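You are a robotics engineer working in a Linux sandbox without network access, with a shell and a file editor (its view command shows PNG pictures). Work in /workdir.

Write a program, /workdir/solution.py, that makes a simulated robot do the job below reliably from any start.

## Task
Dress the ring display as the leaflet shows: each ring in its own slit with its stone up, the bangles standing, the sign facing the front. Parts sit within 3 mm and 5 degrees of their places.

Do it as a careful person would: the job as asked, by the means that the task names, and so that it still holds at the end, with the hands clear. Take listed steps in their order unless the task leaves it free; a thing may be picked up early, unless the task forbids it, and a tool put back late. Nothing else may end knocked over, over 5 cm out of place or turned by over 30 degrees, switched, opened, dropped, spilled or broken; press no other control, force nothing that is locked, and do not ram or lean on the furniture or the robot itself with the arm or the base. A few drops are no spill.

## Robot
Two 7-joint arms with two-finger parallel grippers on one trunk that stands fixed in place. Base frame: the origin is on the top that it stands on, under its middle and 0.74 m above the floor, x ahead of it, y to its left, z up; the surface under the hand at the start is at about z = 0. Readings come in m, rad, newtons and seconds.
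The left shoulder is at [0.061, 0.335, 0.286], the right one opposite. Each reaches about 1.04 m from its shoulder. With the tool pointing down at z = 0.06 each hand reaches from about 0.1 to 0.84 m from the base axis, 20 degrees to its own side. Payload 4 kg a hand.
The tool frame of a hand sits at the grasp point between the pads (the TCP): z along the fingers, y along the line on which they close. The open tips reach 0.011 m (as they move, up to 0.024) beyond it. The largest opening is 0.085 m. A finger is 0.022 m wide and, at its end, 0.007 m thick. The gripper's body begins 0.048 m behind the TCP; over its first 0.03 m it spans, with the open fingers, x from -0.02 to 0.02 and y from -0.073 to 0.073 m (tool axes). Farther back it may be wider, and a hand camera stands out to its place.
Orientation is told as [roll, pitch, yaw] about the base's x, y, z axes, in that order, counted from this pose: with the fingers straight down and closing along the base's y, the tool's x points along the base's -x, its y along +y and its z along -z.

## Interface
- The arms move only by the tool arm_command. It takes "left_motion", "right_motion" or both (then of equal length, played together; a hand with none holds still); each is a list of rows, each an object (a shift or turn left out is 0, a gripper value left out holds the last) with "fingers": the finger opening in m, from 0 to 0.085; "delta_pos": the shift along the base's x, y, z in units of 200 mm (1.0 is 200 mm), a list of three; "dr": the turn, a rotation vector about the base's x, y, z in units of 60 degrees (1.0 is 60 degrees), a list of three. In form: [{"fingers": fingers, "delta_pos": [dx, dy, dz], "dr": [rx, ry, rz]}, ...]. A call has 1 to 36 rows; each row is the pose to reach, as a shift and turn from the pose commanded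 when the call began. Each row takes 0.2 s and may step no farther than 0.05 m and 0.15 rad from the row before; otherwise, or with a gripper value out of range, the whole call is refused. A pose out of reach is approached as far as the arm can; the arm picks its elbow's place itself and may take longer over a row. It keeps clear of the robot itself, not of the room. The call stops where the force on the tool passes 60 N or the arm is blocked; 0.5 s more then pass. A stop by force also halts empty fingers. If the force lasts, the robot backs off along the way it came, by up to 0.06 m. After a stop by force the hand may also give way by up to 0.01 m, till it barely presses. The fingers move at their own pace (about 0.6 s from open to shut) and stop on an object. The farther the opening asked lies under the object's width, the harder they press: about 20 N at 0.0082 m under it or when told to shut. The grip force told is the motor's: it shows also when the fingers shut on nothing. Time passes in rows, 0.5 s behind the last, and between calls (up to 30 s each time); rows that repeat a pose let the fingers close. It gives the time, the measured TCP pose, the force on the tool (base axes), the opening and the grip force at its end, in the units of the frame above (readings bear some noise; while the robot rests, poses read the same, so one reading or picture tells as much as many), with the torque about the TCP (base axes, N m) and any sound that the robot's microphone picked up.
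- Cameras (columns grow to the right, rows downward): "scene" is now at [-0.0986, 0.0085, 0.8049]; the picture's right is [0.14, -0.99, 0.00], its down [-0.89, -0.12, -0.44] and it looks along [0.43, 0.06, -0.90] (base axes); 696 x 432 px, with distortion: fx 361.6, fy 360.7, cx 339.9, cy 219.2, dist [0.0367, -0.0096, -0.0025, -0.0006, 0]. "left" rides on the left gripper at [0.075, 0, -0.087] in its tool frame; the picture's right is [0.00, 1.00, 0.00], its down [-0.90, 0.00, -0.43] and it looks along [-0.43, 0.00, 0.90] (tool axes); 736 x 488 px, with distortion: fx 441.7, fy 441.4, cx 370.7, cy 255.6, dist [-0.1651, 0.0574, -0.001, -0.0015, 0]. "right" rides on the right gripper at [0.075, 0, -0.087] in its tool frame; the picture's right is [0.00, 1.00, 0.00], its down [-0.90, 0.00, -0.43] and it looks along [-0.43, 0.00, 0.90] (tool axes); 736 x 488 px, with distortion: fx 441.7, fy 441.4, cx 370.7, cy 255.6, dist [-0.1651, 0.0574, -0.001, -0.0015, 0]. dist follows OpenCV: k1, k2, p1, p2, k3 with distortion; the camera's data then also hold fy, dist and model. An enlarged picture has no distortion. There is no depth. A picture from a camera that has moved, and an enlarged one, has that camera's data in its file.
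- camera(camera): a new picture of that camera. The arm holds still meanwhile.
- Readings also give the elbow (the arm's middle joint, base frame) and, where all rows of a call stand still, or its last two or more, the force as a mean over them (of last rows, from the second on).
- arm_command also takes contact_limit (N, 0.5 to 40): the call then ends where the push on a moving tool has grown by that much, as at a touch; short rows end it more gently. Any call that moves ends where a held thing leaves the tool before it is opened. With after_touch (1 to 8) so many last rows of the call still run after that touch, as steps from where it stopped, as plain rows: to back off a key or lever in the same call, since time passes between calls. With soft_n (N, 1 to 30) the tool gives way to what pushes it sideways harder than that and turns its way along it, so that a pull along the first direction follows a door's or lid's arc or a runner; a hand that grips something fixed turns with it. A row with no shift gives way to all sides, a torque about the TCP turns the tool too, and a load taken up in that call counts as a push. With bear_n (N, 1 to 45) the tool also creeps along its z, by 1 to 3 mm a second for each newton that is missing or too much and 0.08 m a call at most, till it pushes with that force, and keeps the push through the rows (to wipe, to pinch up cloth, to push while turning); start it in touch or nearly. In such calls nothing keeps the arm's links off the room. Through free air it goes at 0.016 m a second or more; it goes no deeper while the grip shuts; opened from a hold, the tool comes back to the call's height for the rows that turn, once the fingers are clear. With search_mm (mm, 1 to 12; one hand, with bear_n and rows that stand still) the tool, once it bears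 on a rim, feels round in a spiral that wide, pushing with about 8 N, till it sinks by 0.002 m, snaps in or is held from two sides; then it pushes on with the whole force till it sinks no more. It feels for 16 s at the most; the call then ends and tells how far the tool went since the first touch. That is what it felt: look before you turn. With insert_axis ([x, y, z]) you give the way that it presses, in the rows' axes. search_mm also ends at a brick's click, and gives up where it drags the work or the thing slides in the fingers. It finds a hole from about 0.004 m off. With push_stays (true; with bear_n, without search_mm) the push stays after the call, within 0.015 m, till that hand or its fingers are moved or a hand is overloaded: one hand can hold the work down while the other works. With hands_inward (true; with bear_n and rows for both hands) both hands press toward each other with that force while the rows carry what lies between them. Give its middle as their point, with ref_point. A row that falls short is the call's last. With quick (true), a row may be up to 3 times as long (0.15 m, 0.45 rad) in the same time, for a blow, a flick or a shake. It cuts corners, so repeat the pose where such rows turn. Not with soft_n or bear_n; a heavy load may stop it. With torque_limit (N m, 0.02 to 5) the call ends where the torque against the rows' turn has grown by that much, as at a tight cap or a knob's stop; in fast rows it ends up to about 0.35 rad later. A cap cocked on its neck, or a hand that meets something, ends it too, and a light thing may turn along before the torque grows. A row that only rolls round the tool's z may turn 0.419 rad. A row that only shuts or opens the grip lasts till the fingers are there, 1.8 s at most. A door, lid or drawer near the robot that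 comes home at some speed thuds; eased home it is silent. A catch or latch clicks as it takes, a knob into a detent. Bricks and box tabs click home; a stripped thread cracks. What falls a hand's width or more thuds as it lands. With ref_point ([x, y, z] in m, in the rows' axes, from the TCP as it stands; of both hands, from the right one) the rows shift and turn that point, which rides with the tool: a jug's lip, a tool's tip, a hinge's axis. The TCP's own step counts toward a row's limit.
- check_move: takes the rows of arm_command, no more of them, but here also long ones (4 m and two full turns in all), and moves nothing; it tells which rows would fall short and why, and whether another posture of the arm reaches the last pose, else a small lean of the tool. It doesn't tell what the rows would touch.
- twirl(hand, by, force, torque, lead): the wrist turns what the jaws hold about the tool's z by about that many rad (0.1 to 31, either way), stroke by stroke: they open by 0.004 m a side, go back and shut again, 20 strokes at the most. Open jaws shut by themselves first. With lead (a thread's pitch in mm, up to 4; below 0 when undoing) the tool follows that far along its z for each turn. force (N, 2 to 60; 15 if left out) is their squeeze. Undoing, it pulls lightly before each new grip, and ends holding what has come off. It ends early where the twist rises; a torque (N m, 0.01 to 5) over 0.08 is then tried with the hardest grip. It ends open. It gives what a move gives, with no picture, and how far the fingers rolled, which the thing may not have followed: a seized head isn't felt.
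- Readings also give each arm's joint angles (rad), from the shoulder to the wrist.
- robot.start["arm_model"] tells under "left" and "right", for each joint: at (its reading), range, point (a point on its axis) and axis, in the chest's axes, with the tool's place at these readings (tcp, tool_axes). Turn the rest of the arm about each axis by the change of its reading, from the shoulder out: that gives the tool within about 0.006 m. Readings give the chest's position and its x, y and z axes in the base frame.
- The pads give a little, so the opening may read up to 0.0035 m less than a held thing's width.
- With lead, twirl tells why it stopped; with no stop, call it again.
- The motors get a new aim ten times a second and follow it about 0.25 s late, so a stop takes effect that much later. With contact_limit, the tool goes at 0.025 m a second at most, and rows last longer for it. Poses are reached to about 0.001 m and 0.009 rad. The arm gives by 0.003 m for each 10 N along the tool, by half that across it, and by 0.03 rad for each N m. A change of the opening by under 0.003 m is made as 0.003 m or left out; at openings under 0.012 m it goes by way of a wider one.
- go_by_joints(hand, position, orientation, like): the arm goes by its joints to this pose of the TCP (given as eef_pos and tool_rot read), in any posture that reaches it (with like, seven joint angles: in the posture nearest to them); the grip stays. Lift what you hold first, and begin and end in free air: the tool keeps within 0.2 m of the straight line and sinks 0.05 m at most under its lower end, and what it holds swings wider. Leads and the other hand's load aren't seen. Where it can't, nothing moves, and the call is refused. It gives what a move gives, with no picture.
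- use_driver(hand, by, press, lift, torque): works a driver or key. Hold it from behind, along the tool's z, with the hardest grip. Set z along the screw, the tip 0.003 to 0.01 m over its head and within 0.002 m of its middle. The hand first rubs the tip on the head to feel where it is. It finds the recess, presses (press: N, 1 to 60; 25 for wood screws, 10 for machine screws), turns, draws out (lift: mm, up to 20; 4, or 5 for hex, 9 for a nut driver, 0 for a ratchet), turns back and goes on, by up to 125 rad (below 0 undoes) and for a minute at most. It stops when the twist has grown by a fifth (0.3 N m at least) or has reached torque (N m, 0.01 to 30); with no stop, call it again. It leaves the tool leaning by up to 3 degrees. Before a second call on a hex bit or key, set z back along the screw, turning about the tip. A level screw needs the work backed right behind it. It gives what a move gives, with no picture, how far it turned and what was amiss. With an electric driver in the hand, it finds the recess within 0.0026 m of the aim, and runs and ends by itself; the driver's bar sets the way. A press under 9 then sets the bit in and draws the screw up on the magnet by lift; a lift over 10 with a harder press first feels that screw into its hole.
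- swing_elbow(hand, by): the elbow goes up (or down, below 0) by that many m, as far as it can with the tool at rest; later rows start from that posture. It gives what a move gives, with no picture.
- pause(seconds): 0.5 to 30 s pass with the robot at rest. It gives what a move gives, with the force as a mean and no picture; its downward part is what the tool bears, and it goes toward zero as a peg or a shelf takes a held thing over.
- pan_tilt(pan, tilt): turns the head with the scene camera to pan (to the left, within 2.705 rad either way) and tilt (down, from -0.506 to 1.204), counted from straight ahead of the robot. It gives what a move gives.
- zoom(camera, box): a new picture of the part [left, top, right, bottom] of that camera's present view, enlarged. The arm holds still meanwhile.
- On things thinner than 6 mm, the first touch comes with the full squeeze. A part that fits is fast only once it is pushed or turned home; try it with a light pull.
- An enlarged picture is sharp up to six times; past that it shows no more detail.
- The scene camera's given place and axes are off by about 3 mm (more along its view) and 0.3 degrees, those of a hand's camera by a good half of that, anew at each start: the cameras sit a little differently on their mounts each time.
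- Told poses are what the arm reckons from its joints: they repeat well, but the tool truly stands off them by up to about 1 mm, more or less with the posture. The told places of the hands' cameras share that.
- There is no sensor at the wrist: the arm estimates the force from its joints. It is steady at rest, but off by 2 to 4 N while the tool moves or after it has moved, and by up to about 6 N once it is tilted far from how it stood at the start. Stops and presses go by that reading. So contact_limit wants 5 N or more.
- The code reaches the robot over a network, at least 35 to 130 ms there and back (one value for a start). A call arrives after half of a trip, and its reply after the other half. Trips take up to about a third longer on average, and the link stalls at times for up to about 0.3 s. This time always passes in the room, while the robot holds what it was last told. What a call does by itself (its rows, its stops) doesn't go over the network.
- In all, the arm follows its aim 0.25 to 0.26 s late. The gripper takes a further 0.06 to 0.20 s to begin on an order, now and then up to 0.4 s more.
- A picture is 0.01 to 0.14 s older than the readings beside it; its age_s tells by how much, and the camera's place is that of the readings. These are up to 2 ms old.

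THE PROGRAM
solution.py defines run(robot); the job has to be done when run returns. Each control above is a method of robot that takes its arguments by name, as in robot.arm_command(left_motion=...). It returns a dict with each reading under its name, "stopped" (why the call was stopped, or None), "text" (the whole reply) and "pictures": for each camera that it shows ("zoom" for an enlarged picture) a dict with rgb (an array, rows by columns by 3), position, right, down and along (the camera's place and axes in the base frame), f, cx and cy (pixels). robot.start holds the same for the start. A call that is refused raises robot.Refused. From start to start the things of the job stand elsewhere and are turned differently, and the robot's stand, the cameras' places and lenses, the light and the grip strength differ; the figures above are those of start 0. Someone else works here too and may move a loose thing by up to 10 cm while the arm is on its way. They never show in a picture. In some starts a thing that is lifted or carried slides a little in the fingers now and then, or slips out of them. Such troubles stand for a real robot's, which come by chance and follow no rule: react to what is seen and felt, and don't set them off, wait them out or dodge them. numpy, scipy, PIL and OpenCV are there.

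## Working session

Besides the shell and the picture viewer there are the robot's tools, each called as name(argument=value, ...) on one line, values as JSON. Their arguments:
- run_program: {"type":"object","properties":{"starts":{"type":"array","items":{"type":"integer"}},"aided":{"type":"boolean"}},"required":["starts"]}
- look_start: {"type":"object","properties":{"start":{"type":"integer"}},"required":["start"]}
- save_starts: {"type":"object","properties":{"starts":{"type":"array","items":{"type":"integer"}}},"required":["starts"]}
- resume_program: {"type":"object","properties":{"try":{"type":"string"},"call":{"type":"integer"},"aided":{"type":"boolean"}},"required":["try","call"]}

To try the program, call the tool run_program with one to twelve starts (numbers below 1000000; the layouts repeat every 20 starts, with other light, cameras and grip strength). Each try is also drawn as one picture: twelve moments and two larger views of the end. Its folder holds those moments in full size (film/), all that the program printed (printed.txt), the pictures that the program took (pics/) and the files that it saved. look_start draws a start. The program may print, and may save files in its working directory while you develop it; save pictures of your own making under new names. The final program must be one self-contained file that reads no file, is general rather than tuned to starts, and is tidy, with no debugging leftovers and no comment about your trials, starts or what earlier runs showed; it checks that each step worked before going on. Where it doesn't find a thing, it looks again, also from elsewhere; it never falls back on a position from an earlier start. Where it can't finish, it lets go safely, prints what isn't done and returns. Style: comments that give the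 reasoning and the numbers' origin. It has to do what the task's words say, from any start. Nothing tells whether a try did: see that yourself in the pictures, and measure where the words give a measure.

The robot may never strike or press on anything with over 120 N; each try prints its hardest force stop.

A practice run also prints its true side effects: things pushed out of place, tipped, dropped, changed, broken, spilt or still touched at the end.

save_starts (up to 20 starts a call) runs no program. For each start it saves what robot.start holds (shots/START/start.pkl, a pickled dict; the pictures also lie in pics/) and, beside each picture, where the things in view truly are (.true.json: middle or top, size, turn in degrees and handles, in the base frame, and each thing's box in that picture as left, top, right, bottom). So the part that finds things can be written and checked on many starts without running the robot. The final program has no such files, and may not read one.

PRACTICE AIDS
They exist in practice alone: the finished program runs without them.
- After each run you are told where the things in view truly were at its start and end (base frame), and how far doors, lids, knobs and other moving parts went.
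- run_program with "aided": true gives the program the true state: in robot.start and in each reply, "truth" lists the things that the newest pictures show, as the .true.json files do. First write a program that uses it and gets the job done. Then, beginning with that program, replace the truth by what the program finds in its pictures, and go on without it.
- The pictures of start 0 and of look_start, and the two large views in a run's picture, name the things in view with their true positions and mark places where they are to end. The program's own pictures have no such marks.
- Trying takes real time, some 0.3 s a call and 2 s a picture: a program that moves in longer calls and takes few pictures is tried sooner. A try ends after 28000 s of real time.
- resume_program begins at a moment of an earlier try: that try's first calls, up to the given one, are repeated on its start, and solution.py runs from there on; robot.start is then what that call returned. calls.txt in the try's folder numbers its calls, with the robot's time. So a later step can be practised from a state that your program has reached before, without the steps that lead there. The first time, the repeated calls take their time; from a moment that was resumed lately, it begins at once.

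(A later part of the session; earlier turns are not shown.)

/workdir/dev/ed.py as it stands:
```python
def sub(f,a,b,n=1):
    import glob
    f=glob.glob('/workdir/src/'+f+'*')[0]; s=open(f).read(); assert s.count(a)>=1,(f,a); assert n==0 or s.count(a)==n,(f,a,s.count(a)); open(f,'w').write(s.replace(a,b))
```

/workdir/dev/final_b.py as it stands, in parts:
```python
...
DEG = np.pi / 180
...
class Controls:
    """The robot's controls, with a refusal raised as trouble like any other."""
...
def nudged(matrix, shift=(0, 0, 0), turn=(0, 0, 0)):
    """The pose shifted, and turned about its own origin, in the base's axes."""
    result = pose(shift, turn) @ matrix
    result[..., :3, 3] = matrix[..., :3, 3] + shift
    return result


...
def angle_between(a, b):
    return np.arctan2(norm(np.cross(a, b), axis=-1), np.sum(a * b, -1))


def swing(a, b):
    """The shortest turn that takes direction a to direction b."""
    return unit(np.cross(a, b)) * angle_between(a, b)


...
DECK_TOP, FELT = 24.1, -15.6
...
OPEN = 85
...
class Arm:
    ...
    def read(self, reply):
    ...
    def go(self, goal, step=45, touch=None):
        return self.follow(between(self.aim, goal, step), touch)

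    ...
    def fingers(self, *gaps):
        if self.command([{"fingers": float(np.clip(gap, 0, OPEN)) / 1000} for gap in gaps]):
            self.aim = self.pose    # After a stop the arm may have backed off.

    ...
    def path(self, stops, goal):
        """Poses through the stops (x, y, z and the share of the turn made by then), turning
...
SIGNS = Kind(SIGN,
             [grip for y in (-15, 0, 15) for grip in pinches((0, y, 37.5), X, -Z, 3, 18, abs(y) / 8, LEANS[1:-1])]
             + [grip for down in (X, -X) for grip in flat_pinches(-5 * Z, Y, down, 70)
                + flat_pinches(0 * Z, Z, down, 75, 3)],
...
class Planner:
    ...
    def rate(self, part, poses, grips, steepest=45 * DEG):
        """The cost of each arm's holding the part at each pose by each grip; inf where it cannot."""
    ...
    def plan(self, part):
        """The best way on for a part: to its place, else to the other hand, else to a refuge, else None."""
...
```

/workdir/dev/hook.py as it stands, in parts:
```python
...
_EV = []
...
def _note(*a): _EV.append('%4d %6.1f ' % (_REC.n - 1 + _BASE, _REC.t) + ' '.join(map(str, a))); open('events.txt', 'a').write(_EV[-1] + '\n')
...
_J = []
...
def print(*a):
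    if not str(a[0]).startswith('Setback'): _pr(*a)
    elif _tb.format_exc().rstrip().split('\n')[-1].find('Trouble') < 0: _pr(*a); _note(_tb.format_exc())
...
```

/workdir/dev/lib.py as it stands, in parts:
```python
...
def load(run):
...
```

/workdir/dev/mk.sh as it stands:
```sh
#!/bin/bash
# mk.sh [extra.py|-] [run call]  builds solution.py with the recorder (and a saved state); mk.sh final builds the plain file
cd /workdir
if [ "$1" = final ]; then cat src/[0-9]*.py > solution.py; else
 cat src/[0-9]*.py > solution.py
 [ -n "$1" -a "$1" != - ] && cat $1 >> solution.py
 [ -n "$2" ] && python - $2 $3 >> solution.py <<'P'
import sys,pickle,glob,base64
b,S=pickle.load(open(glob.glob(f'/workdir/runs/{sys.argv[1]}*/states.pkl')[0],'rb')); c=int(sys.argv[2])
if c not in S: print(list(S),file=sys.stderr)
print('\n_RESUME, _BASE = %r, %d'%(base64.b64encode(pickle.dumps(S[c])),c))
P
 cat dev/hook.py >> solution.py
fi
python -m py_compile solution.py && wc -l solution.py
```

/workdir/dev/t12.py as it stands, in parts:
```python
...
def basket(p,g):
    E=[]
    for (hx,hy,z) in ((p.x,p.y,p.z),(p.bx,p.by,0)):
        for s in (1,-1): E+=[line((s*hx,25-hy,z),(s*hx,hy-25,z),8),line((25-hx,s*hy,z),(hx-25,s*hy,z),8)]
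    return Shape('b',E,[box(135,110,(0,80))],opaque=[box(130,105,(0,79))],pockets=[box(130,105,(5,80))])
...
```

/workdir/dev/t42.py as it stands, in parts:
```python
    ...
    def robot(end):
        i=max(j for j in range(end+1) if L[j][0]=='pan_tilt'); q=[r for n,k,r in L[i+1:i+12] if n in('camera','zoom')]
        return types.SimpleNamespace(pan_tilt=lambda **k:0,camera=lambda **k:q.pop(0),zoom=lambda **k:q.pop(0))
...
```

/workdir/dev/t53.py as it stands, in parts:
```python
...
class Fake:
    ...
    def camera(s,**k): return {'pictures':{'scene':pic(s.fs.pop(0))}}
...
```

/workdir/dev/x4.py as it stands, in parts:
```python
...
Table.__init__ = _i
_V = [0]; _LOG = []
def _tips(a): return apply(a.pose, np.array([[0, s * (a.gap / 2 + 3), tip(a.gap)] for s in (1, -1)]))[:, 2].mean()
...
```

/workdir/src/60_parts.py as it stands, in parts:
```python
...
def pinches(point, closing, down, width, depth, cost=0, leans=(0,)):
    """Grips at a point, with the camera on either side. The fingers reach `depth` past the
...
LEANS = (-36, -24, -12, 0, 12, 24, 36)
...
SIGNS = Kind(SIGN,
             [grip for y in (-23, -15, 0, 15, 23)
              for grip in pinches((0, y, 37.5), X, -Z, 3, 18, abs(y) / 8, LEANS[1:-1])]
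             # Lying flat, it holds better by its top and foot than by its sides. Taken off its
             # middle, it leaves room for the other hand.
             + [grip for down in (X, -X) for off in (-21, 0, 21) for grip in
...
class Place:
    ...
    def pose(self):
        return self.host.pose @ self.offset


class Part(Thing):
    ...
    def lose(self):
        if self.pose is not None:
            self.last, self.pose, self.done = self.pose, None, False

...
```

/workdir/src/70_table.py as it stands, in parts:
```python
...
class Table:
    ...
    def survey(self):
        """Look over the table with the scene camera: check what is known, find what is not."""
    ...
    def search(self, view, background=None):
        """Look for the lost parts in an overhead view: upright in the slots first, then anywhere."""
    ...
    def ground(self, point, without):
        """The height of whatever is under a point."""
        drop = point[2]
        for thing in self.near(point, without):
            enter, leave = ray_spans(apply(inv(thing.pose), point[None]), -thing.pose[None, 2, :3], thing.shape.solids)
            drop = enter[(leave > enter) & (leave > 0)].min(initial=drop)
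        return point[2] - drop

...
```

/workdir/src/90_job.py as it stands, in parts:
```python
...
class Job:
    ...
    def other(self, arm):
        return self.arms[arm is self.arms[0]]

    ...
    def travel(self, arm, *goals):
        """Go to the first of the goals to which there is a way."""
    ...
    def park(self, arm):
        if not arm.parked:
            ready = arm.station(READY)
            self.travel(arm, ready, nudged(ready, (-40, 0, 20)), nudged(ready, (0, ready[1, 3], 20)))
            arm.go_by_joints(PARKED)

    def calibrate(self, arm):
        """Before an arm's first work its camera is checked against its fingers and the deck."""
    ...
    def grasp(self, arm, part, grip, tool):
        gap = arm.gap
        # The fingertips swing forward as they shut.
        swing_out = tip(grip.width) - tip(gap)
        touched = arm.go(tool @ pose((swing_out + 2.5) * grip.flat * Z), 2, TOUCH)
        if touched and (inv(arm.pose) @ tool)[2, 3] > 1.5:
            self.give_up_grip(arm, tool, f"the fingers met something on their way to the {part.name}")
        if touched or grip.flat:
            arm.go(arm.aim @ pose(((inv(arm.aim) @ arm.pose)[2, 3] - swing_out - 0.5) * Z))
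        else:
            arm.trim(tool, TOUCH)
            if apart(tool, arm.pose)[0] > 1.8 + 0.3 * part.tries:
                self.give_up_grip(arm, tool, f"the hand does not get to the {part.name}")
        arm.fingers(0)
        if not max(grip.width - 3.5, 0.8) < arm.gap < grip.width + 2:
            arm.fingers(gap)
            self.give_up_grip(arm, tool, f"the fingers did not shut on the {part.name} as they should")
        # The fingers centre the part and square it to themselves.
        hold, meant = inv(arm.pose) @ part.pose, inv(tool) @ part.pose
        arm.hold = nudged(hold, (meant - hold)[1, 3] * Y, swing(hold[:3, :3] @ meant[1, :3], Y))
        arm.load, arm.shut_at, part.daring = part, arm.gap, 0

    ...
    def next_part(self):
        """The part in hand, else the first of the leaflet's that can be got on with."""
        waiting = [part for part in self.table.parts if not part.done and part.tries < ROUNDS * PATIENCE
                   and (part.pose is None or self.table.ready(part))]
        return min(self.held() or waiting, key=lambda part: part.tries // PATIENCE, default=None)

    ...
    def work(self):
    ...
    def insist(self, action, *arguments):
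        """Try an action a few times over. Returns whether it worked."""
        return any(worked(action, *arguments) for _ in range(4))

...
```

```bash
cd /workdir && python - <<'E'
import sys; sys.path.insert(0,'dev')
from ed import sub
sub('70', """        level = fingers[:, 2].min()
        height = max(level - 7, *[self.ground(finger + 4 * Z, part) + 0.5 for finger in fingers])
        sole = nudged(sole, (height - sole[2, 3]) * Z, swing(sole[:3, 2], -Z))
        # The fingertips are rounded, so the farther down they reach past an edge, the surer they hold.
        cost = grip.cost + max(height - level + 4, 0) if height < level + 2 else np.inf
""", """        height = max(sole[2, 3] - 9, *[self.ground(finger + 4 * Z, part) + 0.5 for finger in fingers])
        # The fingertips are rounded, and hold less well where they reach under 3 past the part's middle.
        shortfall = np.clip(height + 3 - fingers[:, 2].min(), 0, 3)
        cost = grip.cost + 1.5 * shortfall if height < sole[2, 3] + 1 else np.inf
        sole = nudged(sole, (height - sole[2, 3]) * Z, swing(sole[:3, 2], -Z))
""")
E
cat > dev/t59.py <<'E'
# plans for a fallen sign at many poses, with the rest of the display dressed
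from lib import *
import pickle
st=pickle.load(open('/workdir/shots/10/start.pkl','rb')) if glob.glob('/workdir/shots/10/start.pkl') else pickle.load(open(glob.glob('/workdir/shots/*/start.pkl')[0],'rb'))
R=types.SimpleNamespace(start=st)
J=Job(R); T=J.table; T.stand.pose=pose((268,0,DECK_TOP))
T.leaflet.pose=pose((480,0,2))@pose(turn=29*DEG*Y); T.basket.pose=pose((420,-510,0))
for p in T.parts[:-1]: p.pose=p.place.pose; p.done=True
sign=T.parts[-1]
for a in J.arms: a.parked=True
def one(c):
    x,y,z,yaw,face,tilt=c
    sign.pose=pose((x,y,z),np.array(tilt)*DEG)@pose(turn=yaw*DEG*Z)@pose(turn=face*np.pi/2*Y)
    t=time.time(); pl=J.planner.plan(sign)
    if not pl: return f'{c} NONE'
    g=pl.grip; s=g.tool@g.sole if g.flat else g.tool
    return f"{c} {pl.arm.side[0]} w{g.width} at {s[1:3,3].round()} lean {angle_between((sign.pose@g.tool)[:3,2],-Z)/DEG:.0f} c{g.cost:.1f} C{pl.cost:.0f} "+(f'HAND y{pl.next_grip.tool[1,3]:.0f} c{pl.next_grip.cost:.1f} at {pl.goal[:3,3].round()}' if pl.next_grip else 'DIRECT' if pl.place is sign.place else f'REFUGE {pl.goal[:3,3].round()}')+f' {time.time()-t:.1f}s'
C=[(340,250,10,a,f,(0,0,0)) for a in (0,45,90,135,180,270) for f in (1,-1)]+[(330,343,10,0,1,(0,0,0)),(391,-27,17,10,1,(9,0,0)),(391,-27,17,100,1,(9,0,0)),(391,-27,17,190,-1,(9,0,0)),(390,-80,10,0,1,(0,0,0)),(390,-80,10,90,1,(0,0,0)),(395,-80,10,35,1,(0,0,0)),(345,30,25.6,0,1,(0,0,0)),(345,30,25.6,90,1,(0,0,0)),(365,30,25.6,40,1,(0,0,0)),(450,250,1.5,20,1,(0,0,0)),(420,-60,7,0,1,(0,8,0)),(420,-60,7,90,1,(0,8,0)),(420,-60,7,40,1,(0,8,0))]
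if __name__=='__main__':
    from multiprocessing import Pool
    for r in Pool(4).map(one,C): print(r)
E
cd dev && python t59.py
```

```text
(340, 250, 10, 0, 1, (0, 0, 0)) r w75 at [21.  0.] lean 0 c3.0 C23 HAND y-15 c1.9 at [360.  70.  90.] 0.4s
(340, 250, 10, 0, -1, (0, 0, 0)) r w75 at [21.  0.] lean 0 c3.0 C23 HAND y-15 c1.9 at [360. -70.  90.] 0.4s
(340, 250, 10, 45, 1, (0, 0, 0)) l w75 at [-21.   0.] lean 0 c3.0 C23 HAND y15 c1.9 at [360. -70.  90.] 0.3s
(340, 250, 10, 45, -1, (0, 0, 0)) l w75 at [-21.   0.] lean 0 c3.0 C23 HAND y15 c1.9 at [360.  70.  90.] 0.4s
(340, 250, 10, 90, 1, (0, 0, 0)) l w75 at [-21.   0.] lean 0 c3.0 C23 HAND y15 c1.9 at [360. -70.  90.] 0.5s
(340, 250, 10, 90, -1, (0, 0, 0)) l w75 at [-21.   0.] lean 0 c3.0 C23 HAND y15 c1.9 at [360.  70.  90.] 0.5s
(340, 250, 10, 135, 1, (0, 0, 0)) r w75 at [21. -0.] lean 0 c3.0 C23 HAND y-15 c1.9 at [360.  70.  90.] 0.5s
(340, 250, 10, 135, -1, (0, 0, 0)) r w75 at [21.  0.] lean 0 c3.0 C23 HAND y-15 c1.9 at [360. -70.  90.] 0.6s
(340, 250, 10, 180, 1, (0, 0, 0)) r w75 at [21. -0.] lean 0 c3.0 C23 HAND y-15 c1.9 at [360.  70.  90.] 0.4s
(340, 250, 10, 180, -1, (0, 0, 0)) r w75 at [21.  0.] lean 0 c3.0 C23 HAND y-15 c1.9 at [360. -70.  90.] 0.3s
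(340, 250, 10, 270, 1, (0, 0, 0)) l w75 at [21.  0.] lean 0 c3.0 C23 HAND y-15 c1.9 at [360.  70.  90.] 0.5s
(340, 250, 10, 270, -1, (0, 0, 0)) l w75 at [21.  0.] lean 0 c3.0 C23 HAND y-15 c1.9 at [360. -70.  90.] 0.5s
(330, 343, 10, 0, 1, (0, 0, 0)) r w75 at [21. -0.] lean 15 c3.0 C26 HAND y-17 c1.9 at [360.  70.  90.] 0.5s
(391, -27, 17, 10, 1, (9, 0, 0)) r w70 at [-1. 21.] lean 0 c9.7 C30 HAND y0 c0.0 at [360.  70. 160.] 0.3s
(391, -27, 17, 100, 1, (9, 0, 0)) r w75 at [-21.  -1.] lean 0 c1.2 C25 HAND y17 c1.9 at [360. -70.  90.] 0.3s
(391, -27, 17, 190, -1, (9, 0, 0)) r w70 at [ 1. 21.] lean 0 c9.7 C30 HAND y0 c0.0 at [360.  70. 120.] 0.3s
(390, -80, 10, 0, 1, (0, 0, 0)) r w70 at [0. 0.] lean 0 c12.0 C30 HAND y0 c0.0 at [360.  70. 200.] 0.3s
(390, -80, 10, 90, 1, (0, 0, 0)) r w75 at [21.  0.] lean 0 c3.0 C23 HAND y-15 c1.9 at [360.  70.  90.] 0.3s
(395, -80, 10, 35, 1, (0, 0, 0)) l w75 at [-21.   0.] lean 0 c3.0 C23 HAND y15 c1.9 at [360. -70.  90.] 0.4s
(345, 30, 25.6, 0, 1, (0, 0, 0)) r w70 at [  0. -21.] lean 0 c12.0 C30 HAND y0 c0.0 at [360.  70. 200.] 0.3s
(345, 30, 25.6, 90, 1, (0, 0, 0)) r w75 at [-21.  -0.] lean 15 c3.0 C22 HAND y15 c1.9 at [360. -70.  90.] 0.4s
(365, 30, 25.6, 40, 1, (0, 0, 0)) l w75 at [21.  0.] lean 0 c3.0 C24 HAND y-15 c1.9 at [360.  70.  90.] 0.4s
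(450, 250, 1.5, 20, 1, (0, 0, 0)) l w75 at [-21.   0.] lean 0 c3.0 C27 HAND y15 c1.9 at [360. -70.  90.] 0.3s
(420, -60, 7, 0, 1, (0, 8, 0)) l w70 at [ 0. 21.] lean 0 c9.0 C29 HAND y0 c0.0 at [360.   0.  90.] 0.3s
(420, -60, 7, 90, 1, (0, 8, 0)) l w75 at [-21.   0.] lean 0 c0.0 C22 HAND y17 c1.9 at [360.   0.  90.] 0.3s
(420, -60, 7, 40, 1, (0, 8, 0)) l w75 at [21. -0.] lean 0 c4.5 C24 HAND y-15 c1.9 at [360.  70.  90.] 0.3s
```

```bash
cd /workdir && python - <<'E'
import sys; sys.path.insert(0,'dev')
from ed import sub
sub('60', """             [grip for y in (-23, -15, 0, 15, 23)
              for grip in pinches((0, y, 37.5), X, -Z, 3, 18, abs(y) / 8, LEANS[1:-1])]
""", """             [grip for y in (-15, 0, 15) for grip in pinches((0, y, 37.5), X, -Z, 3, 18, abs(y) / 8, LEANS[1:-1])]
""")
sub('90', """            arm.go(arm.aim @ pose(((inv(arm.aim) @ arm.pose)[2, 3] - swing_out - 0.5) * Z))
""", """            arm.go(arm.aim @ pose(((inv(arm.aim) @ arm.pose)[2, 3] - swing_out - 0.2) * Z))
""")
s=open('dev/x4.py').read()
head=s[:s.index('_V = [0]')]
body='''_SEED = 1
def experiment(robot):
    J = Job(Controls(robot)); _J.append(J); T = J.table; sign = T.parts[-1]
    J.survey()
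    for a in J.arms: J.calibrate(a)
    rng = np.random.default_rng(_SEED)
    for i in range(7):
        n = len(_EV); t = _REC.t
        for _ in range(4):
            J.work()
            if J.insist(J.survey) and not J.next_part(): break
        ev = _EV[n:]
        print(i, 'not done', [p.name for p in T.parts if not p.done], '%.0f s' % (_REC.t - t), '|', '; '.join(
            (' '.join(e.split()[2:4]) + ' ' + re.search(r' w\\d+ c[\\d.]+', e)[0] + ' H' * ('HANDOVER' in e) + ' R' * ('REFUGE' in e)) if ' TAKE ' in e else e.split('TROUBLE')[1][:45] for e in ev if ' TAKE ' in e or 'TROUBLE' in e))
        if not sign.done or i == 6: break
        for p in T.parts: p.tries = 0; p.missed = []
        for a in J.arms: a.failed = []
        try:
            grips = [g for g in SIGNS.grips if not g.flat and g.cost == 0]
            c = J.planner.rate(sign, sign.pose[None], grips)[:, 0]; k, g = np.unravel_index(c.argmin(), c.shape); arm = J.arms[k]
            sign.done = False; tool = sign.pose @ grips[g].tool
            J.park(J.other(arm)); J.travel(arm, nudged(tool, 40 * Z)); arm.fingers(20); J.grasp(arm, sign, grips[g], tool)
            arm.go(nudged(arm.aim, 14 * Z), 4)
            u = rng.uniform(); at = np.array([320 + 63 * u, -68 + 108 * u, 38 + 38 + rng.uniform(0, 20)])
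            J.travel(arm, nudged(arm.aim, at - sign.pose[:3, 3]))
            arm.load = None; arm.fingers(OPEN); arm.go(nudged(arm.aim, 40 * Z)); sign.lose(); _note('DROPPED', at)
            J.park(arm); tr = robot.camera(camera='scene')['truth']; tr = tr['things'] if isinstance(tr, dict) else tr
            print('  dropped at', at, [(x['centre'], x['tilt']) for x in tr if 'sign' in x['name']])
        except Trouble as e: print('could not drop', e); break
import re
'''
open('dev/x6.py','w').write(head+body)
E
dev/mk.sh dev/x6.py
```

```text
2154 solution.py
```

resume_program(try="runs/035_start130", call=669, aided=true)

```text
start 130: the program ran to its end; ended at 2441 s after 1058 calls; force stops 0; side effects: none; picture: runs/040_start130/film.png
truly, at the start (base frame, m): empty ring frame middle [0.163, 0.175, 0.018], turned -97.0 degrees; slotted ring pad middle [0.396, 0.19, 0.018], turned -14.0 degrees; empty ring frame middle [0.357, 0.369, 0.016], turned 134.0 degrees; slotted ring pad middle [0.235, 0.344, 0.018], turned 164.0 degrees; white pearl cocktail ring middle [0.219, -0.25, 0.03], turned -90.0 degrees; pink cocktail ring middle [0.191, -0.185, 0.029], turned -90.0 degrees; red cocktail ring middle [0.275, -0.25, 0.029], turned -90.0 degrees; orange cocktail ring middle [0.247, -0.185, 0.029], turned -90.0 degrees; blue cocktail ring middle [0.191, -0.25, 0.029], turned -90.0 degrees; green cocktail ring middle [0.275, -0.185, 0.029], turned -90.0 degrees; purple cocktail ring middle [0.247, -0.25, 0.029], turned -90.0 degrees; black cocktail ring middle [0.219, -0.185, 0.029], turned -90.0 degrees; slotted bangle block middle [0.364, -0.294, 0.022], turned 1.0 degrees; round gold display bangle middle [0.369, -0.205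, 0.045], turned -90.0 degrees; round silver display bangle middle [0.331, -0.205, 0.045], turned -90.0 degrees; new season sign middle [0.385, 0.04, 0.047], turned -90.0 degrees
truly, at the end (base frame, m): empty ring frame middle [0.254, 0.083, 0.03], turned 90.0 degrees; slotted ring pad middle [0.254, 0.083, 0.033], turned 90.0 degrees; empty ring frame middle [0.254, 0.016, 0.03], turned 90.0 degrees; slotted ring pad middle [0.254, 0.016, 0.033], turned 91.0 degrees; pink cocktail ring middle [0.264, 0.083, 0.046], turned 90.0 degrees; red cocktail ring middle [0.243, 0.083, 0.046], turned 90.0 degrees; orange cocktail ring middle [0.222, 0.083, 0.046], turned -90.0 degrees; blue cocktail ring middle [0.286, 0.016, 0.046], turned 91.0 degrees; green cocktail ring middle [0.264, 0.016, 0.046], turned 92.0 degrees; purple cocktail ring middle [0.244, 0.015, 0.046], turned 91.0 degrees; black cocktail ring middle [0.222, 0.016, 0.046], turned -89.0 degrees; slotted bangle block middle [0.255, -0.069, 0.033], turned 90.0 degrees; round gold display bangle middle [0.239, -0.069, 0.064], turned -90.0 degrees; round silver display bangle middle [0.271, -0.069, 0.064], turned -89.0 degrees; new season sign middle [0.353, -0.055, 0.026], turned -90.0 degrees
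0 not done [] 296 s | TAKE sign  w75 c4.5 H;  the sign lies otherwise than it seemed to; TAKE sign  w75 c3.4 H;  the sign slipped out of the fingers; TAKE sign  w70 c9.0 H;  the sign is not where it was; TAKE sign  w70 c9.0 H;  the fingers did not shut on the sign as they; TAKE sign  w75 c0.0 H;  the sign is not where it was; TAKE sign  w75 c5.8 H;  the sign lies otherwise than it seemed to; TAKE sign  w75 c7.5 H;  the fingers did not shut on the sign as they; TAKE sign  w75 c7.5 H;  the sign is not where it was; TAKE sign  w70 c9.0 H;  the sign is not where it was;  the sign did not go in
  dropped at [352.2 -12.7  95. ] [([0.343, -0.01, 0.029], 60)]
1 not done [] 165 s | TAKE sign  w70 c12.0;  the sign lies otherwise than it seemed to; TAKE sign  w70 c9.0 H;  the sign is not where it was;  the sign is not where it was
  dropped at [329.1 -52.4  95. ] [([0.353, -0.055, 0.026], 65)]
2 not done ['sign'] 1028 s |  the sign is not where it was;  the sign is not where it was;  no room for the fingers at the sign;  no room for the fingers at the sign;  no room for the fingers at the sign;  no room for the fingers at the sign;  no room for the fingers at the sign;  no room for the fingers at the sign; TAKE sign  w3 c1.9;  the sign is not where it was;  no room for the fingers at the sign; TAKE sign  w3 c0.0;  the sign is not where it was;  the sign is not where it was;  the sign is not where it was;  the sign is not where it was;  no room for the fingers at the sign;  no room for the fingers at the sign;  no room for the fingers at the sign; TAKE sign  w75 c0.0 H;  the sign is not where it was;  no room for the fingers at the sign;  no room for the fingers at the sign;  no room for the fingers at the sign; TAKE sign  w75 c0.3 H;  the fingers did not shut on the sign as they; TAKE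 sign  w75 c4.5 H;  the sign is not where it was; TAKE sign  w75 c3.5 H;  the sign is not where it was
```

```bash
cd /workdir && grep -v "anchor\|swing\|calibrate\|host d" runs/040*/events.txt | cut -c1-210 | head -120; cat dev/rv.py
```

```text
  20  858.9 SURVEY (268.0 0.0 24.1|0.0 0.0 0.0) sign (340.6 247.6 19.5|6.3 72.2 -171.3)
  37  894.0 TAKE sign (340.6 247.6 19.5|6.3 72.2 -171.3) right w75 c4.5 C22 tool (341.5 226.7 26.1|-0.0 -0.0 -87.7) -> (339.6 62.2 92.5|-35.9 7.6 -169.6) HANDOVER (366.8 99.2 128.2|36.4 -3.4 -175.4)
  42  901.7   see sign (340.8 250.5 9.7|-68.9 89.9 107.6) q0.68 c0.83 s0.26 / *q0.67 c0.72 s0.26 m0.85  T [341 251  11] tilt 90
  42  901.7 TROUBLE the sign lies otherwise than it seemed to
  42  901.7 TAKE sign (340.8 250.5 9.7|-68.9 89.9 107.6) right w75 c3.4 C21 tool (342.1 271.5 23.9|-0.0 0.0 -93.5) -> (381.0 -80.0 100.0|-45.0 -0.0 180.0) HANDOVER (345.0 -39.0 121.0|45.0 0.1 179.9)
  48  906.9   see sign (341.0 250.8 9.7|-66.8 89.6 109.8) q0.63 c0.61 s0.20 / *q0.62 c0.61 s0.19 m0.84  T [341 251  11] tilt 90
  52  909.8   see sign (341.2 250.2 9.5|-61.8 89.9 114.7) q0.61 c1.43 s0.45 / *q0.61 c1.43 s0.44 m0.84  T [341 251  11] tilt 90
  55  914.0   grasp gap 74.8 err (-0.3 -0.2 -0.4|0.1 0.2 0.2)
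  57  916.3 PUT sign (341.1 250.3 45.5|-34.0 89.8 142.3) right w75 c0.0 C16 tool (342.5 270.9 60.3|-0.1 0.2 -93.7) -> (380.8 -80.4 100.4|-45.0 0.0 -180.0) HANDOVER (345.0 -39.0 121.0|45.0 -0.1 -179.9)
  60  920.9   lose sign q0.61 c1.43 v1.00 / q0.61 c1.43 v1.00
  60  920.9 TROUBLE the sign slipped out of the fingers
  74  929.9 SURVEY (268.0 0.0 24.1|0.0 0.0 0.0) sign (338.0 65.0 35.1|2.8 72.7 -139.2)
  74  929.9 TAKE sign (338.0 65.0 35.1|2.8 72.7 -139.2) right w70 c9.0 C28 tool (353.9 77.3 41.1|0.0 -0.0 -142.0) -> (360.0 -89.7 82.9|-0.1 -36.4 90.2) HANDOVER (360.0 -44.0 125.3|36.4 -0.5 -179.3)
  80  948.7   see sign (340.9 63.4 36.1|-141.2 81.3 79.3) *q0.56 c0.62 s0.12 m0.48  T [341  66  34] tilt 99
  84  951.5   lose sign q0.56 c0.62 v0.79 / q0.37 c1.24 v0.72
  84  951.5 TROUBLE the sign is not where it was
  97  958.9 SURVEY (268.0 0.0 24.1|0.0 0.0 0.0) sign (337.1 65.0 37.2|-2.8 69.4 -146.0)
  97  958.9 TAKE sign (337.1 65.0 37.2|-2.8 69.4 -146.0) right w70 c9.0 C28 tool (352.8 76.9 41.1|-0.0 -0.0 -143.2) -> (360.0 -88.4 82.0|0.1 -34.7 89.8) HANDOVER (360.0 -45.0 126.1|34.7 0.6 179.1)
 103  976.7   see sign (343.5 65.4 37.8|-114.1 83.3 106.1) *q0.50 c0.66 s0.08 m0.43  T [341  66  34] tilt 99
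 107  979.6   see sign (342.6 66.5 35.8|-78.6 84.4 143.4) *q0.44 c1.27 s0.15 m0.48  T [341  66  34] tilt 99
 108  984.5   touch F [-1.  -1.6 -0.2] 
 112  990.4 TROUBLE the fingers did not shut on the sign as they should
 112  990.4 TAKE sign (342.6 66.5 35.8|-78.6 84.4 143.4) right w75 c0.0 C18 tool (356.6 50.9 39.7|-0.0 0.0 -48.0) -> (339.5 64.2 89.8|-43.3 8.2 -171.4) HANDOVER (366.8 102.9 125.1|43.8 3.6 176.3)
 117  995.9   lose sign q0.60 c0.18 v1.00 / q0.38 c0.83 v0.00
 117  995.9 TROUBLE the sign is not where it was
 132 1009.1 SURVEY (268.0 0.0 24.1|0.0 0.0 0.0) sign (356.5 41.7 25.8|63.0 82.5 -173.0)
 132 1009.1 TAKE sign (356.5 41.7 25.8|63.0 82.5 -173.0) left w75 c5.8 C28 tool (342.8 32.4 41.1|0.0 -15.0 34.0) -> (372.0 83.3 103.6|43.4 -0.7 -179.2) HANDOVER (346.1 35.8 118.1|-41.3 14.7 -163.8)
 139 1029.7   see sign (356.9 41.9 24.1|58.8 83.9 -176.8) *q0.56 c0.72 s0.18 m0.93  T [357  42  25] tilt 93
 139 1029.7 TROUBLE the sign lies otherwise than it seemed to
 139 1029.7 TAKE sign (356.9 41.9 24.1|58.8 83.9 -176.8) left w75 c7.5 C28 tool (343.2 32.5 41.1|0.0 -15.0 34.3) -> (371.7 84.4 104.8|43.5 -0.7 -179.3) HANDOVER (345.9 36.1 118.2|-41.7 13.8 -165.0)
 145 1034.5   see sign (356.8 41.8 24.2|57.9 83.8 -177.7) *q0.53 c0.73 s0.17 m0.95  T [357  42  25] tilt 93
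 149 1037.3   see sign (356.7 41.8 24.4|55.9 83.0 -179.5) *q0.53 c1.53 s0.36 m0.96  T [357  42  25] tilt 93
 150 1040.4   touch F [-1.8 -0.2  1.9] 
 154 1045.7 TROUBLE the fingers did not shut on the sign as they should
 154 1045.7 TAKE sign (356.7 41.8 24.4|55.9 83.0 -179.5) left w75 c7.5 C28 tool (343.1 32.3 41.1|-0.0 15.0 -145.4) -> (371.7 84.2 104.6|-43.1 0.8 0.9) HANDOVER (346.0 36.1 118.3|-41.2 14.1 -164.5)
 160 1054.5   lose sign q0.69 c0.21 v1.00 / q0.26 c0.59 v0.22
 160 1054.5 TROUBLE the sign is not where it was
 174 1063.1 SURVEY (268.0 0.0 24.1|0.0 0.0 0.0) sign (381.4 18.6 19.0|-126.3 83.2 -175.9)
 174 1063.1 TAKE sign (381.4 18.6 19.0|-126.3 83.2 -175.9) left w70 c9.0 C27 tool (394.9 2.6 25.5|0.0 -0.0 130.3) -> (360.0 -79.5 219.7|0.2 47.0 90.3) HANDOVER (360.0 -102.1 229.9|-46.9 -4.0 176.2)
 180 1079.2   see sign (379.7 18.7 22.0|-133.4 84.3 176.7) *q0.75 c0.83 s0.37 / q0.68 c0.66 s0.24 m0.65  T [380  18  23] tilt 94
 184 1082.0   see sign (379.6 18.7 22.7|-127.0 84.3 -176.8) *q0.70 c1.53 s0.61 / q0.63 c1.31 s0.40 m0.77  T [380  18  23] tilt 94
 187 1088.1   grasp gap 70.0 err (-0.1 -0.1 -0.6|-0.2 -0.2 -0.2)
 189 1090.2 PUT sign (379.1 18.8 50.0|-127.0 84.3 -176.7) left w70 c0.0 C14 tool (392.7 3.0 53.4|0.0 -0.2 130.3) -> (360.1 -81.8 177.6|0.1 46.6 90.2) HANDOVER (360.0 -101.9 190.1|-46.5 -3.3 176.8)
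 196 1096.1   load d (-0.3 0.0 0.6|0.1 -1.2 -0.1) *q0.65 c0.49 s0.17 / q0.65 c0.50 s0.17 T [360 -70 161] tilt 47
 202 1105.1 TROUBLE the sign is not where it was
 202 1105.1 PUT sign (360.0 -69.9 159.6|-4.6 45.0 -96.8) left w70 c0.0 C14 tool (360.0 -81.4 176.6|0.1 46.8 90.0) -> (360.1 -81.8 176.8|0.2 46.0 90.2) HANDOVER (360.0 -101.5 190.5|-45.9 -3.4 176.8)
 213 1120.1   load d (0.0 0.1 0.2|-0.0 -0.7 -0.1) *q0.65 c0.49 s0.17 / q0.65 c0.49 s0.17 T [360 -70 161] tilt 48
 219 1128.2   see sign (362.3 -71.8 159.0|-3.2 43.3 -95.4) *q0.42 c0.40 s0.05 m0.74  T [360 -70 161] tilt 48
 223 1130.8   see sign (360.4 -72.3 158.8|-6.2 42.7 -96.7) *q0.49 c0.67 s0.11 m0.85  T [360 -70 161] tilt 48
 226 1136.0   grasp gap 3.6 err (-0.2 -0.7 0.1|0.6 -0.1 -0.3)
 226 1136.0   release  F [-0.6  1.6 -1.2]
 232 1148.0 PUT sign (360.4 -72.3 158.8|-6.2 42.7 -96.7) right w4 c0.0 C0 tool (361.5 -102.1 190.8|-42.8 -4.7 177.7) -> (320.0 -68.2 106.3|-0.0 -0.1 -90.0) 
 240 1156.5   load d (-0.1 -0.5 -0.6|1.6 -0.4 -0.8) *q0.55 c0.32 s0.07 / q0.55 c0.32 s0.08 off (0.6 -0.6 21.2|1.7 -0.4 -0.8)T [321 -69  84] tilt 2
 242 1160.2   touch F [-1.5  0.1 -1.7] off (0.5 0.5 9.9|0.1 -0.3 -0.3)
 245 1165.9   touch F [-2.1  1.6 -2.1] off (5.6 0.6 10.2|0.2 0.2 0.3)
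 246 1167.3 TROUBLE the sign did not go in
 246 1167.3 PUT sign (325.4 -67.6 90.5|0.2 0.1 0.2) right w3 c0.0 C0 tool (325.9 -66.2 135.0|-0.5 -1.6 -89.0) -> (320.4 -66.4 107.1|-0.4 -1.8 -89.2) 
 253 1171.5   load d (-0.4 -0.1 0.1|-0.1 0.4 -0.2) q0.69 c0.31 s0.12 / *q0.70 c0.31 s0.12 off (-1.0 -0.1 22.0|-0.3 0.5 -0.4)T [319 -68  85] tilt 1
 255 1176.5   touch F [-2.4  1.3  0.2] off (-0.4 -0.2 0.3|-0.3 -0.0 0.0)
 255 1176.5   release off (-0.4 -0.2 0.3|-0.3 -0.0 0.0) F [-2.4  1.3  0.2]
 259 1181.0   see sign (319.7 -68.3 62.7|0.0 0.4 0.6) q0.70 c0.41 s0.16 / *q0.71 c0.40 s0.16 m0.78 DONE off (-0.3 -0.3 0.1|0.0 0.4 0.6) T [320 -69  64] tilt 0
 272 1189.7 SURVEY (268.0 0.0 24.1|0.0 0.0 0.0) 
 279 1208.3   grasp gap 2.7 err (0.1 0.0 -0.2|-0.0 0.0 -0.1)
 284 1213.0   lose sign q0.58 c0.75 v1.00 / q0.70 c0.72 v1.00
 284 1213.0 DROPPED [352.2 -12.7  95. ]
 298 1220.7 SURVEY (268.0 0.0 24.1|0.0 0.0 0.0) sign (340.3 -10.1 31.9|0.0 -59.6 3.3)
 298 1220.7 TAKE sign (340.3 -10.1 31.9|0.0 -59.6 3.3) right w70 c12.0 C28 tool (344.1 -9.8 42.6|-0.0 15.0 -176.7) -> (331.1 -68.0 64.6|0.0 -44.6 -180.0) 
 304 1237.6   see sign (342.4 -10.2 27.9|-0.4 -60.5 4.0) *q0.69 c0.52 s0.20 m0.86  T [343 -10  29] tilt 60
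 304 1237.6 TROUBLE the sign lies otherwise than it seemed to
 304 1237.6 TAKE sign (342.4 -10.2 27.9|-0.4 -60.5 4.0) right w70 c9.0 C31 tool (360.6 -9.1 25.5|0.0 -0.0 -176.4) -> (297.1 62.1 79.4|15.6 -27.8 34.1) HANDOVER (322.3 92.8 132.7|-31.0 -6.6 -35.9)
 309 1241.7   see sign (343.0 -10.2 28.5|-1.7 -60.1 5.4) *q0.67 c0.44 s0.16 m0.40  T [343 -10  29] tilt 60
 313 1244.6   see sign (342.6 -10.4 28.2|-1.6 -60.6 5.5) *q0.66 c0.76 s0.27 m0.60  T [343 -10  29] tilt 60
 314 1249.8   touch F [-2.   0.9 -1.1] 
 316 1252.0   grasp gap 70.0 err (-0.2 0.2 -0.3|0.0 0.1 0.0)
 318 1254.3 PUT sign (342.5 -10.5 63.4|-1.4 -60.6 5.3) right w70 c0.0 C20 tool (360.7 -9.4 61.0|-0.1 0.1 -176.0) -> (297.2 62.2 79.5|15.4 -27.7 34.4) HANDOVER (322.3 92.7 132.7|-30.9 -6.3 -35.4)
 326 1264.8   load d (-0.5 0.2 -0.3|0.1 -0.2 0.1) *q0.55 c0.22 s0.05 / q0.57 c0.22 s0.06 T [310  70  90] tilt 34
 333 1277.8 TROUBLE the sign is not where it was
 333 1277.8 PUT sign (310.3 70.3 89.1|-16.9 -30.7 -129.0) right w70 c0.0 C20 tool (297.2 62.5 79.1|15.7 -27.8 34.1) -> (296.9 62.1 80.1|15.5 -27.8 34.2) HANDOVER (322.3 92.7 132.7|-30.9 -6.3 -35.3)
 345 1293.6   load d (-0.1 -0.0 -0.0|0.1 0.3 0.1) *q0.53 c0.22 s0.05 / q0.54 c0.22 s0.05 T [310  69  91] tilt 34
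 352 1306.0   see sign (309.6 68.7 89.4|-15.6 -30.5 -130.1) *q0.55 c0.51 s0.13 m0.70  T [310  69  91] tilt 34
 356 1308.6 TROUBLE the sign is not where it was
 356 1308.6 PUT sign (309.6 68.7 89.4|-15.6 -30.5 -130.1) right w70 c0.0 C20 tool (296.6 60.8 79.5|14.5 -28.0 34.3) -> (368.0 -82.9 79.9|-15.8 -27.9 121.2) HANDOVER (358.5 -44.0 132.6|31.0 -7.3 -168.1)
 370 1329.2   load d (-0.1 0.0 0.4|0.1 -0.0 0.1) *q0.50 c0.22 s0.04 / q0.53 c0.22 s0.05 T [359 -71  90] tilt 34
 376 1337.2   see sign (358.4 -70.0 89.1|15.2 -29.8 -75.4) *q0.53 c0.51 s0.12 m0.65  T [359 -71  90] tilt 34
 380 1339.8   see sign (359.3 -69.9 88.9|16.0 -29.8 -75.2) *q0.58 c0.86 s0.24 m0.79  T [359 -71  90] tilt 34
 382 1344.9   grasp gap 2.7 err (-0.5 0.1 -0.5|-0.2 0.1 -0.2)
 382 1344.9   release  F [-2.6 -0.1 -3.4]
 388 1358.5 PUT sign (359.3 -69.9 88.9|16.0 -29.8 -75.2) left w3 c0.0 C3 tool (357.7 -44.6 132.4|30.0 -6.9 -169.2) -> (320.0 -49.4 109.4|0.0 -23.9 -90.0) 
 395 1365.1   load d (0.0 -0.6 0.1|0.1 -0.4 -0.3) q0.61 c0.27 s0.07 / *q0.61 c0.27 s0.08 off (-0.1 -0.9 23.3|0.0 -0.5 -0.2)T [320 -69  87] tilt 0
 397 1370.4   touch F [-1.2  1.5  1.4] off (0.1 0.2 0.1|0.1 -0.2 0.2)
 397 1370.4   release off (0.1 0.2 0.1|0.1 -0.2 0.2) F [-1.2  1.5  1.4]
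 401 1374.8   see sign (319.0 -68.2 62.7|0.0 -1.6 0.2) q0.64 c0.41 s0.14 / *q0.65 c0.40 s0.13 m0.81 DONE off (-1.0 -0.2 0.1|0.0 -1.6 0.2) T [319 -68  64] tilt 1
 415 1384.7 SURVEY (268.0 0.0 24.1|0.0 0.0 0.0) 
 421 1401.7   grasp gap 2.7 err (-0.6 -0.0 0.2|-0.1 0.3 -0.2)
 426 1406.0   lose sign q0.58 c0.75 v1.00 / q0.69 c0.64 v1.00
 426 1406.0 DROPPED [329.1 -52.4  95. ]
 440 1413.9 SURVEY (268.0 0.0 24.1|0.0 0.0 0.0) sign None
 446 1430.8 SEARCHED 329 -52 lost ['sign']
 451 1440.7 SEARCHED 400 -90 lost []
 451 1440.7 NO PLAN sign
 466 1469.9   lose sign q0.35 c0.02 v0.00 / q0.26 c0.99 v0.92
 466 1469.9 TROUBLE the sign is not where it was
 480 1483.1 SURVEY (268.0 0.0 24.1|0.0 0.0 0.0) sign None
 486 1500.5 SEARCHED 525 -154 lost []
 486 1500.5 NO PLAN sign
 501 1528.7   lose sign q0.70 c0.05 v0.01 / q0.41 c1.43 v0.61
 501 1528.7 TROUBLE the sign is not where it was
 515 1541.4 SURVEY (268.0 0.0 24.1|0.0 0.0 0.0) sign None
 522 1563.1 SEARCHED 513 -116 lost []
 522 1563.1 NO PLAN sign
 522 1563.1 TROUBLE no room for the fingers at the sign
 522 1563.1 NO PLAN sign
 522 1563.1 TROUBLE no room for the fingers at the sign
 522 1563.1 NO PLAN sign
 522 1563.1 TROUBLE no room for the fingers at the sign
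 522 1563.1 NO PLAN sign
 522 1563.1 TROUBLE no room for the fingers at the sign
 522 1563.1 NO PLAN sign
 522 1563.1   lose sign q0.00 c0.00 v0.00 / q0.00 c0.00 v0.00
 522 1563.1 TROUBLE no room for the fingers at the sign
from lib import *
# rebuild arm and views at a call from the log and the states
_C={}
def rebuild(run,call):
    if run not in _C: _C[run]=(load(run),pickle.load(open(f'/workdir/runs/{run}/states.pkl','rb'))[1])
    L,S=_C[run]; st=S[max(c for c in S if c<call)]; side=L[call][1]['camera']; k=side=='right'
    rb=types.SimpleNamespace(start=L[0][2]); J=Job(rb); T=J.table
    for t,d in zip([T.stand,T.leaflet,T.basket]+T.parts,st['things']): vars(t).update(d)
    for a,d in zip(J.arms,st['arms']):
        vars(a).update(d); a.load=None if d['load'] is None else T.parts[d['load']]; a.read(L[call-1][2])
    arm=J.arms[k]
    def view(c):
        arm.read(L[c-1][2]); return arm.view(L[c][2]['pictures'][side])
    return J,arm,view,L
```

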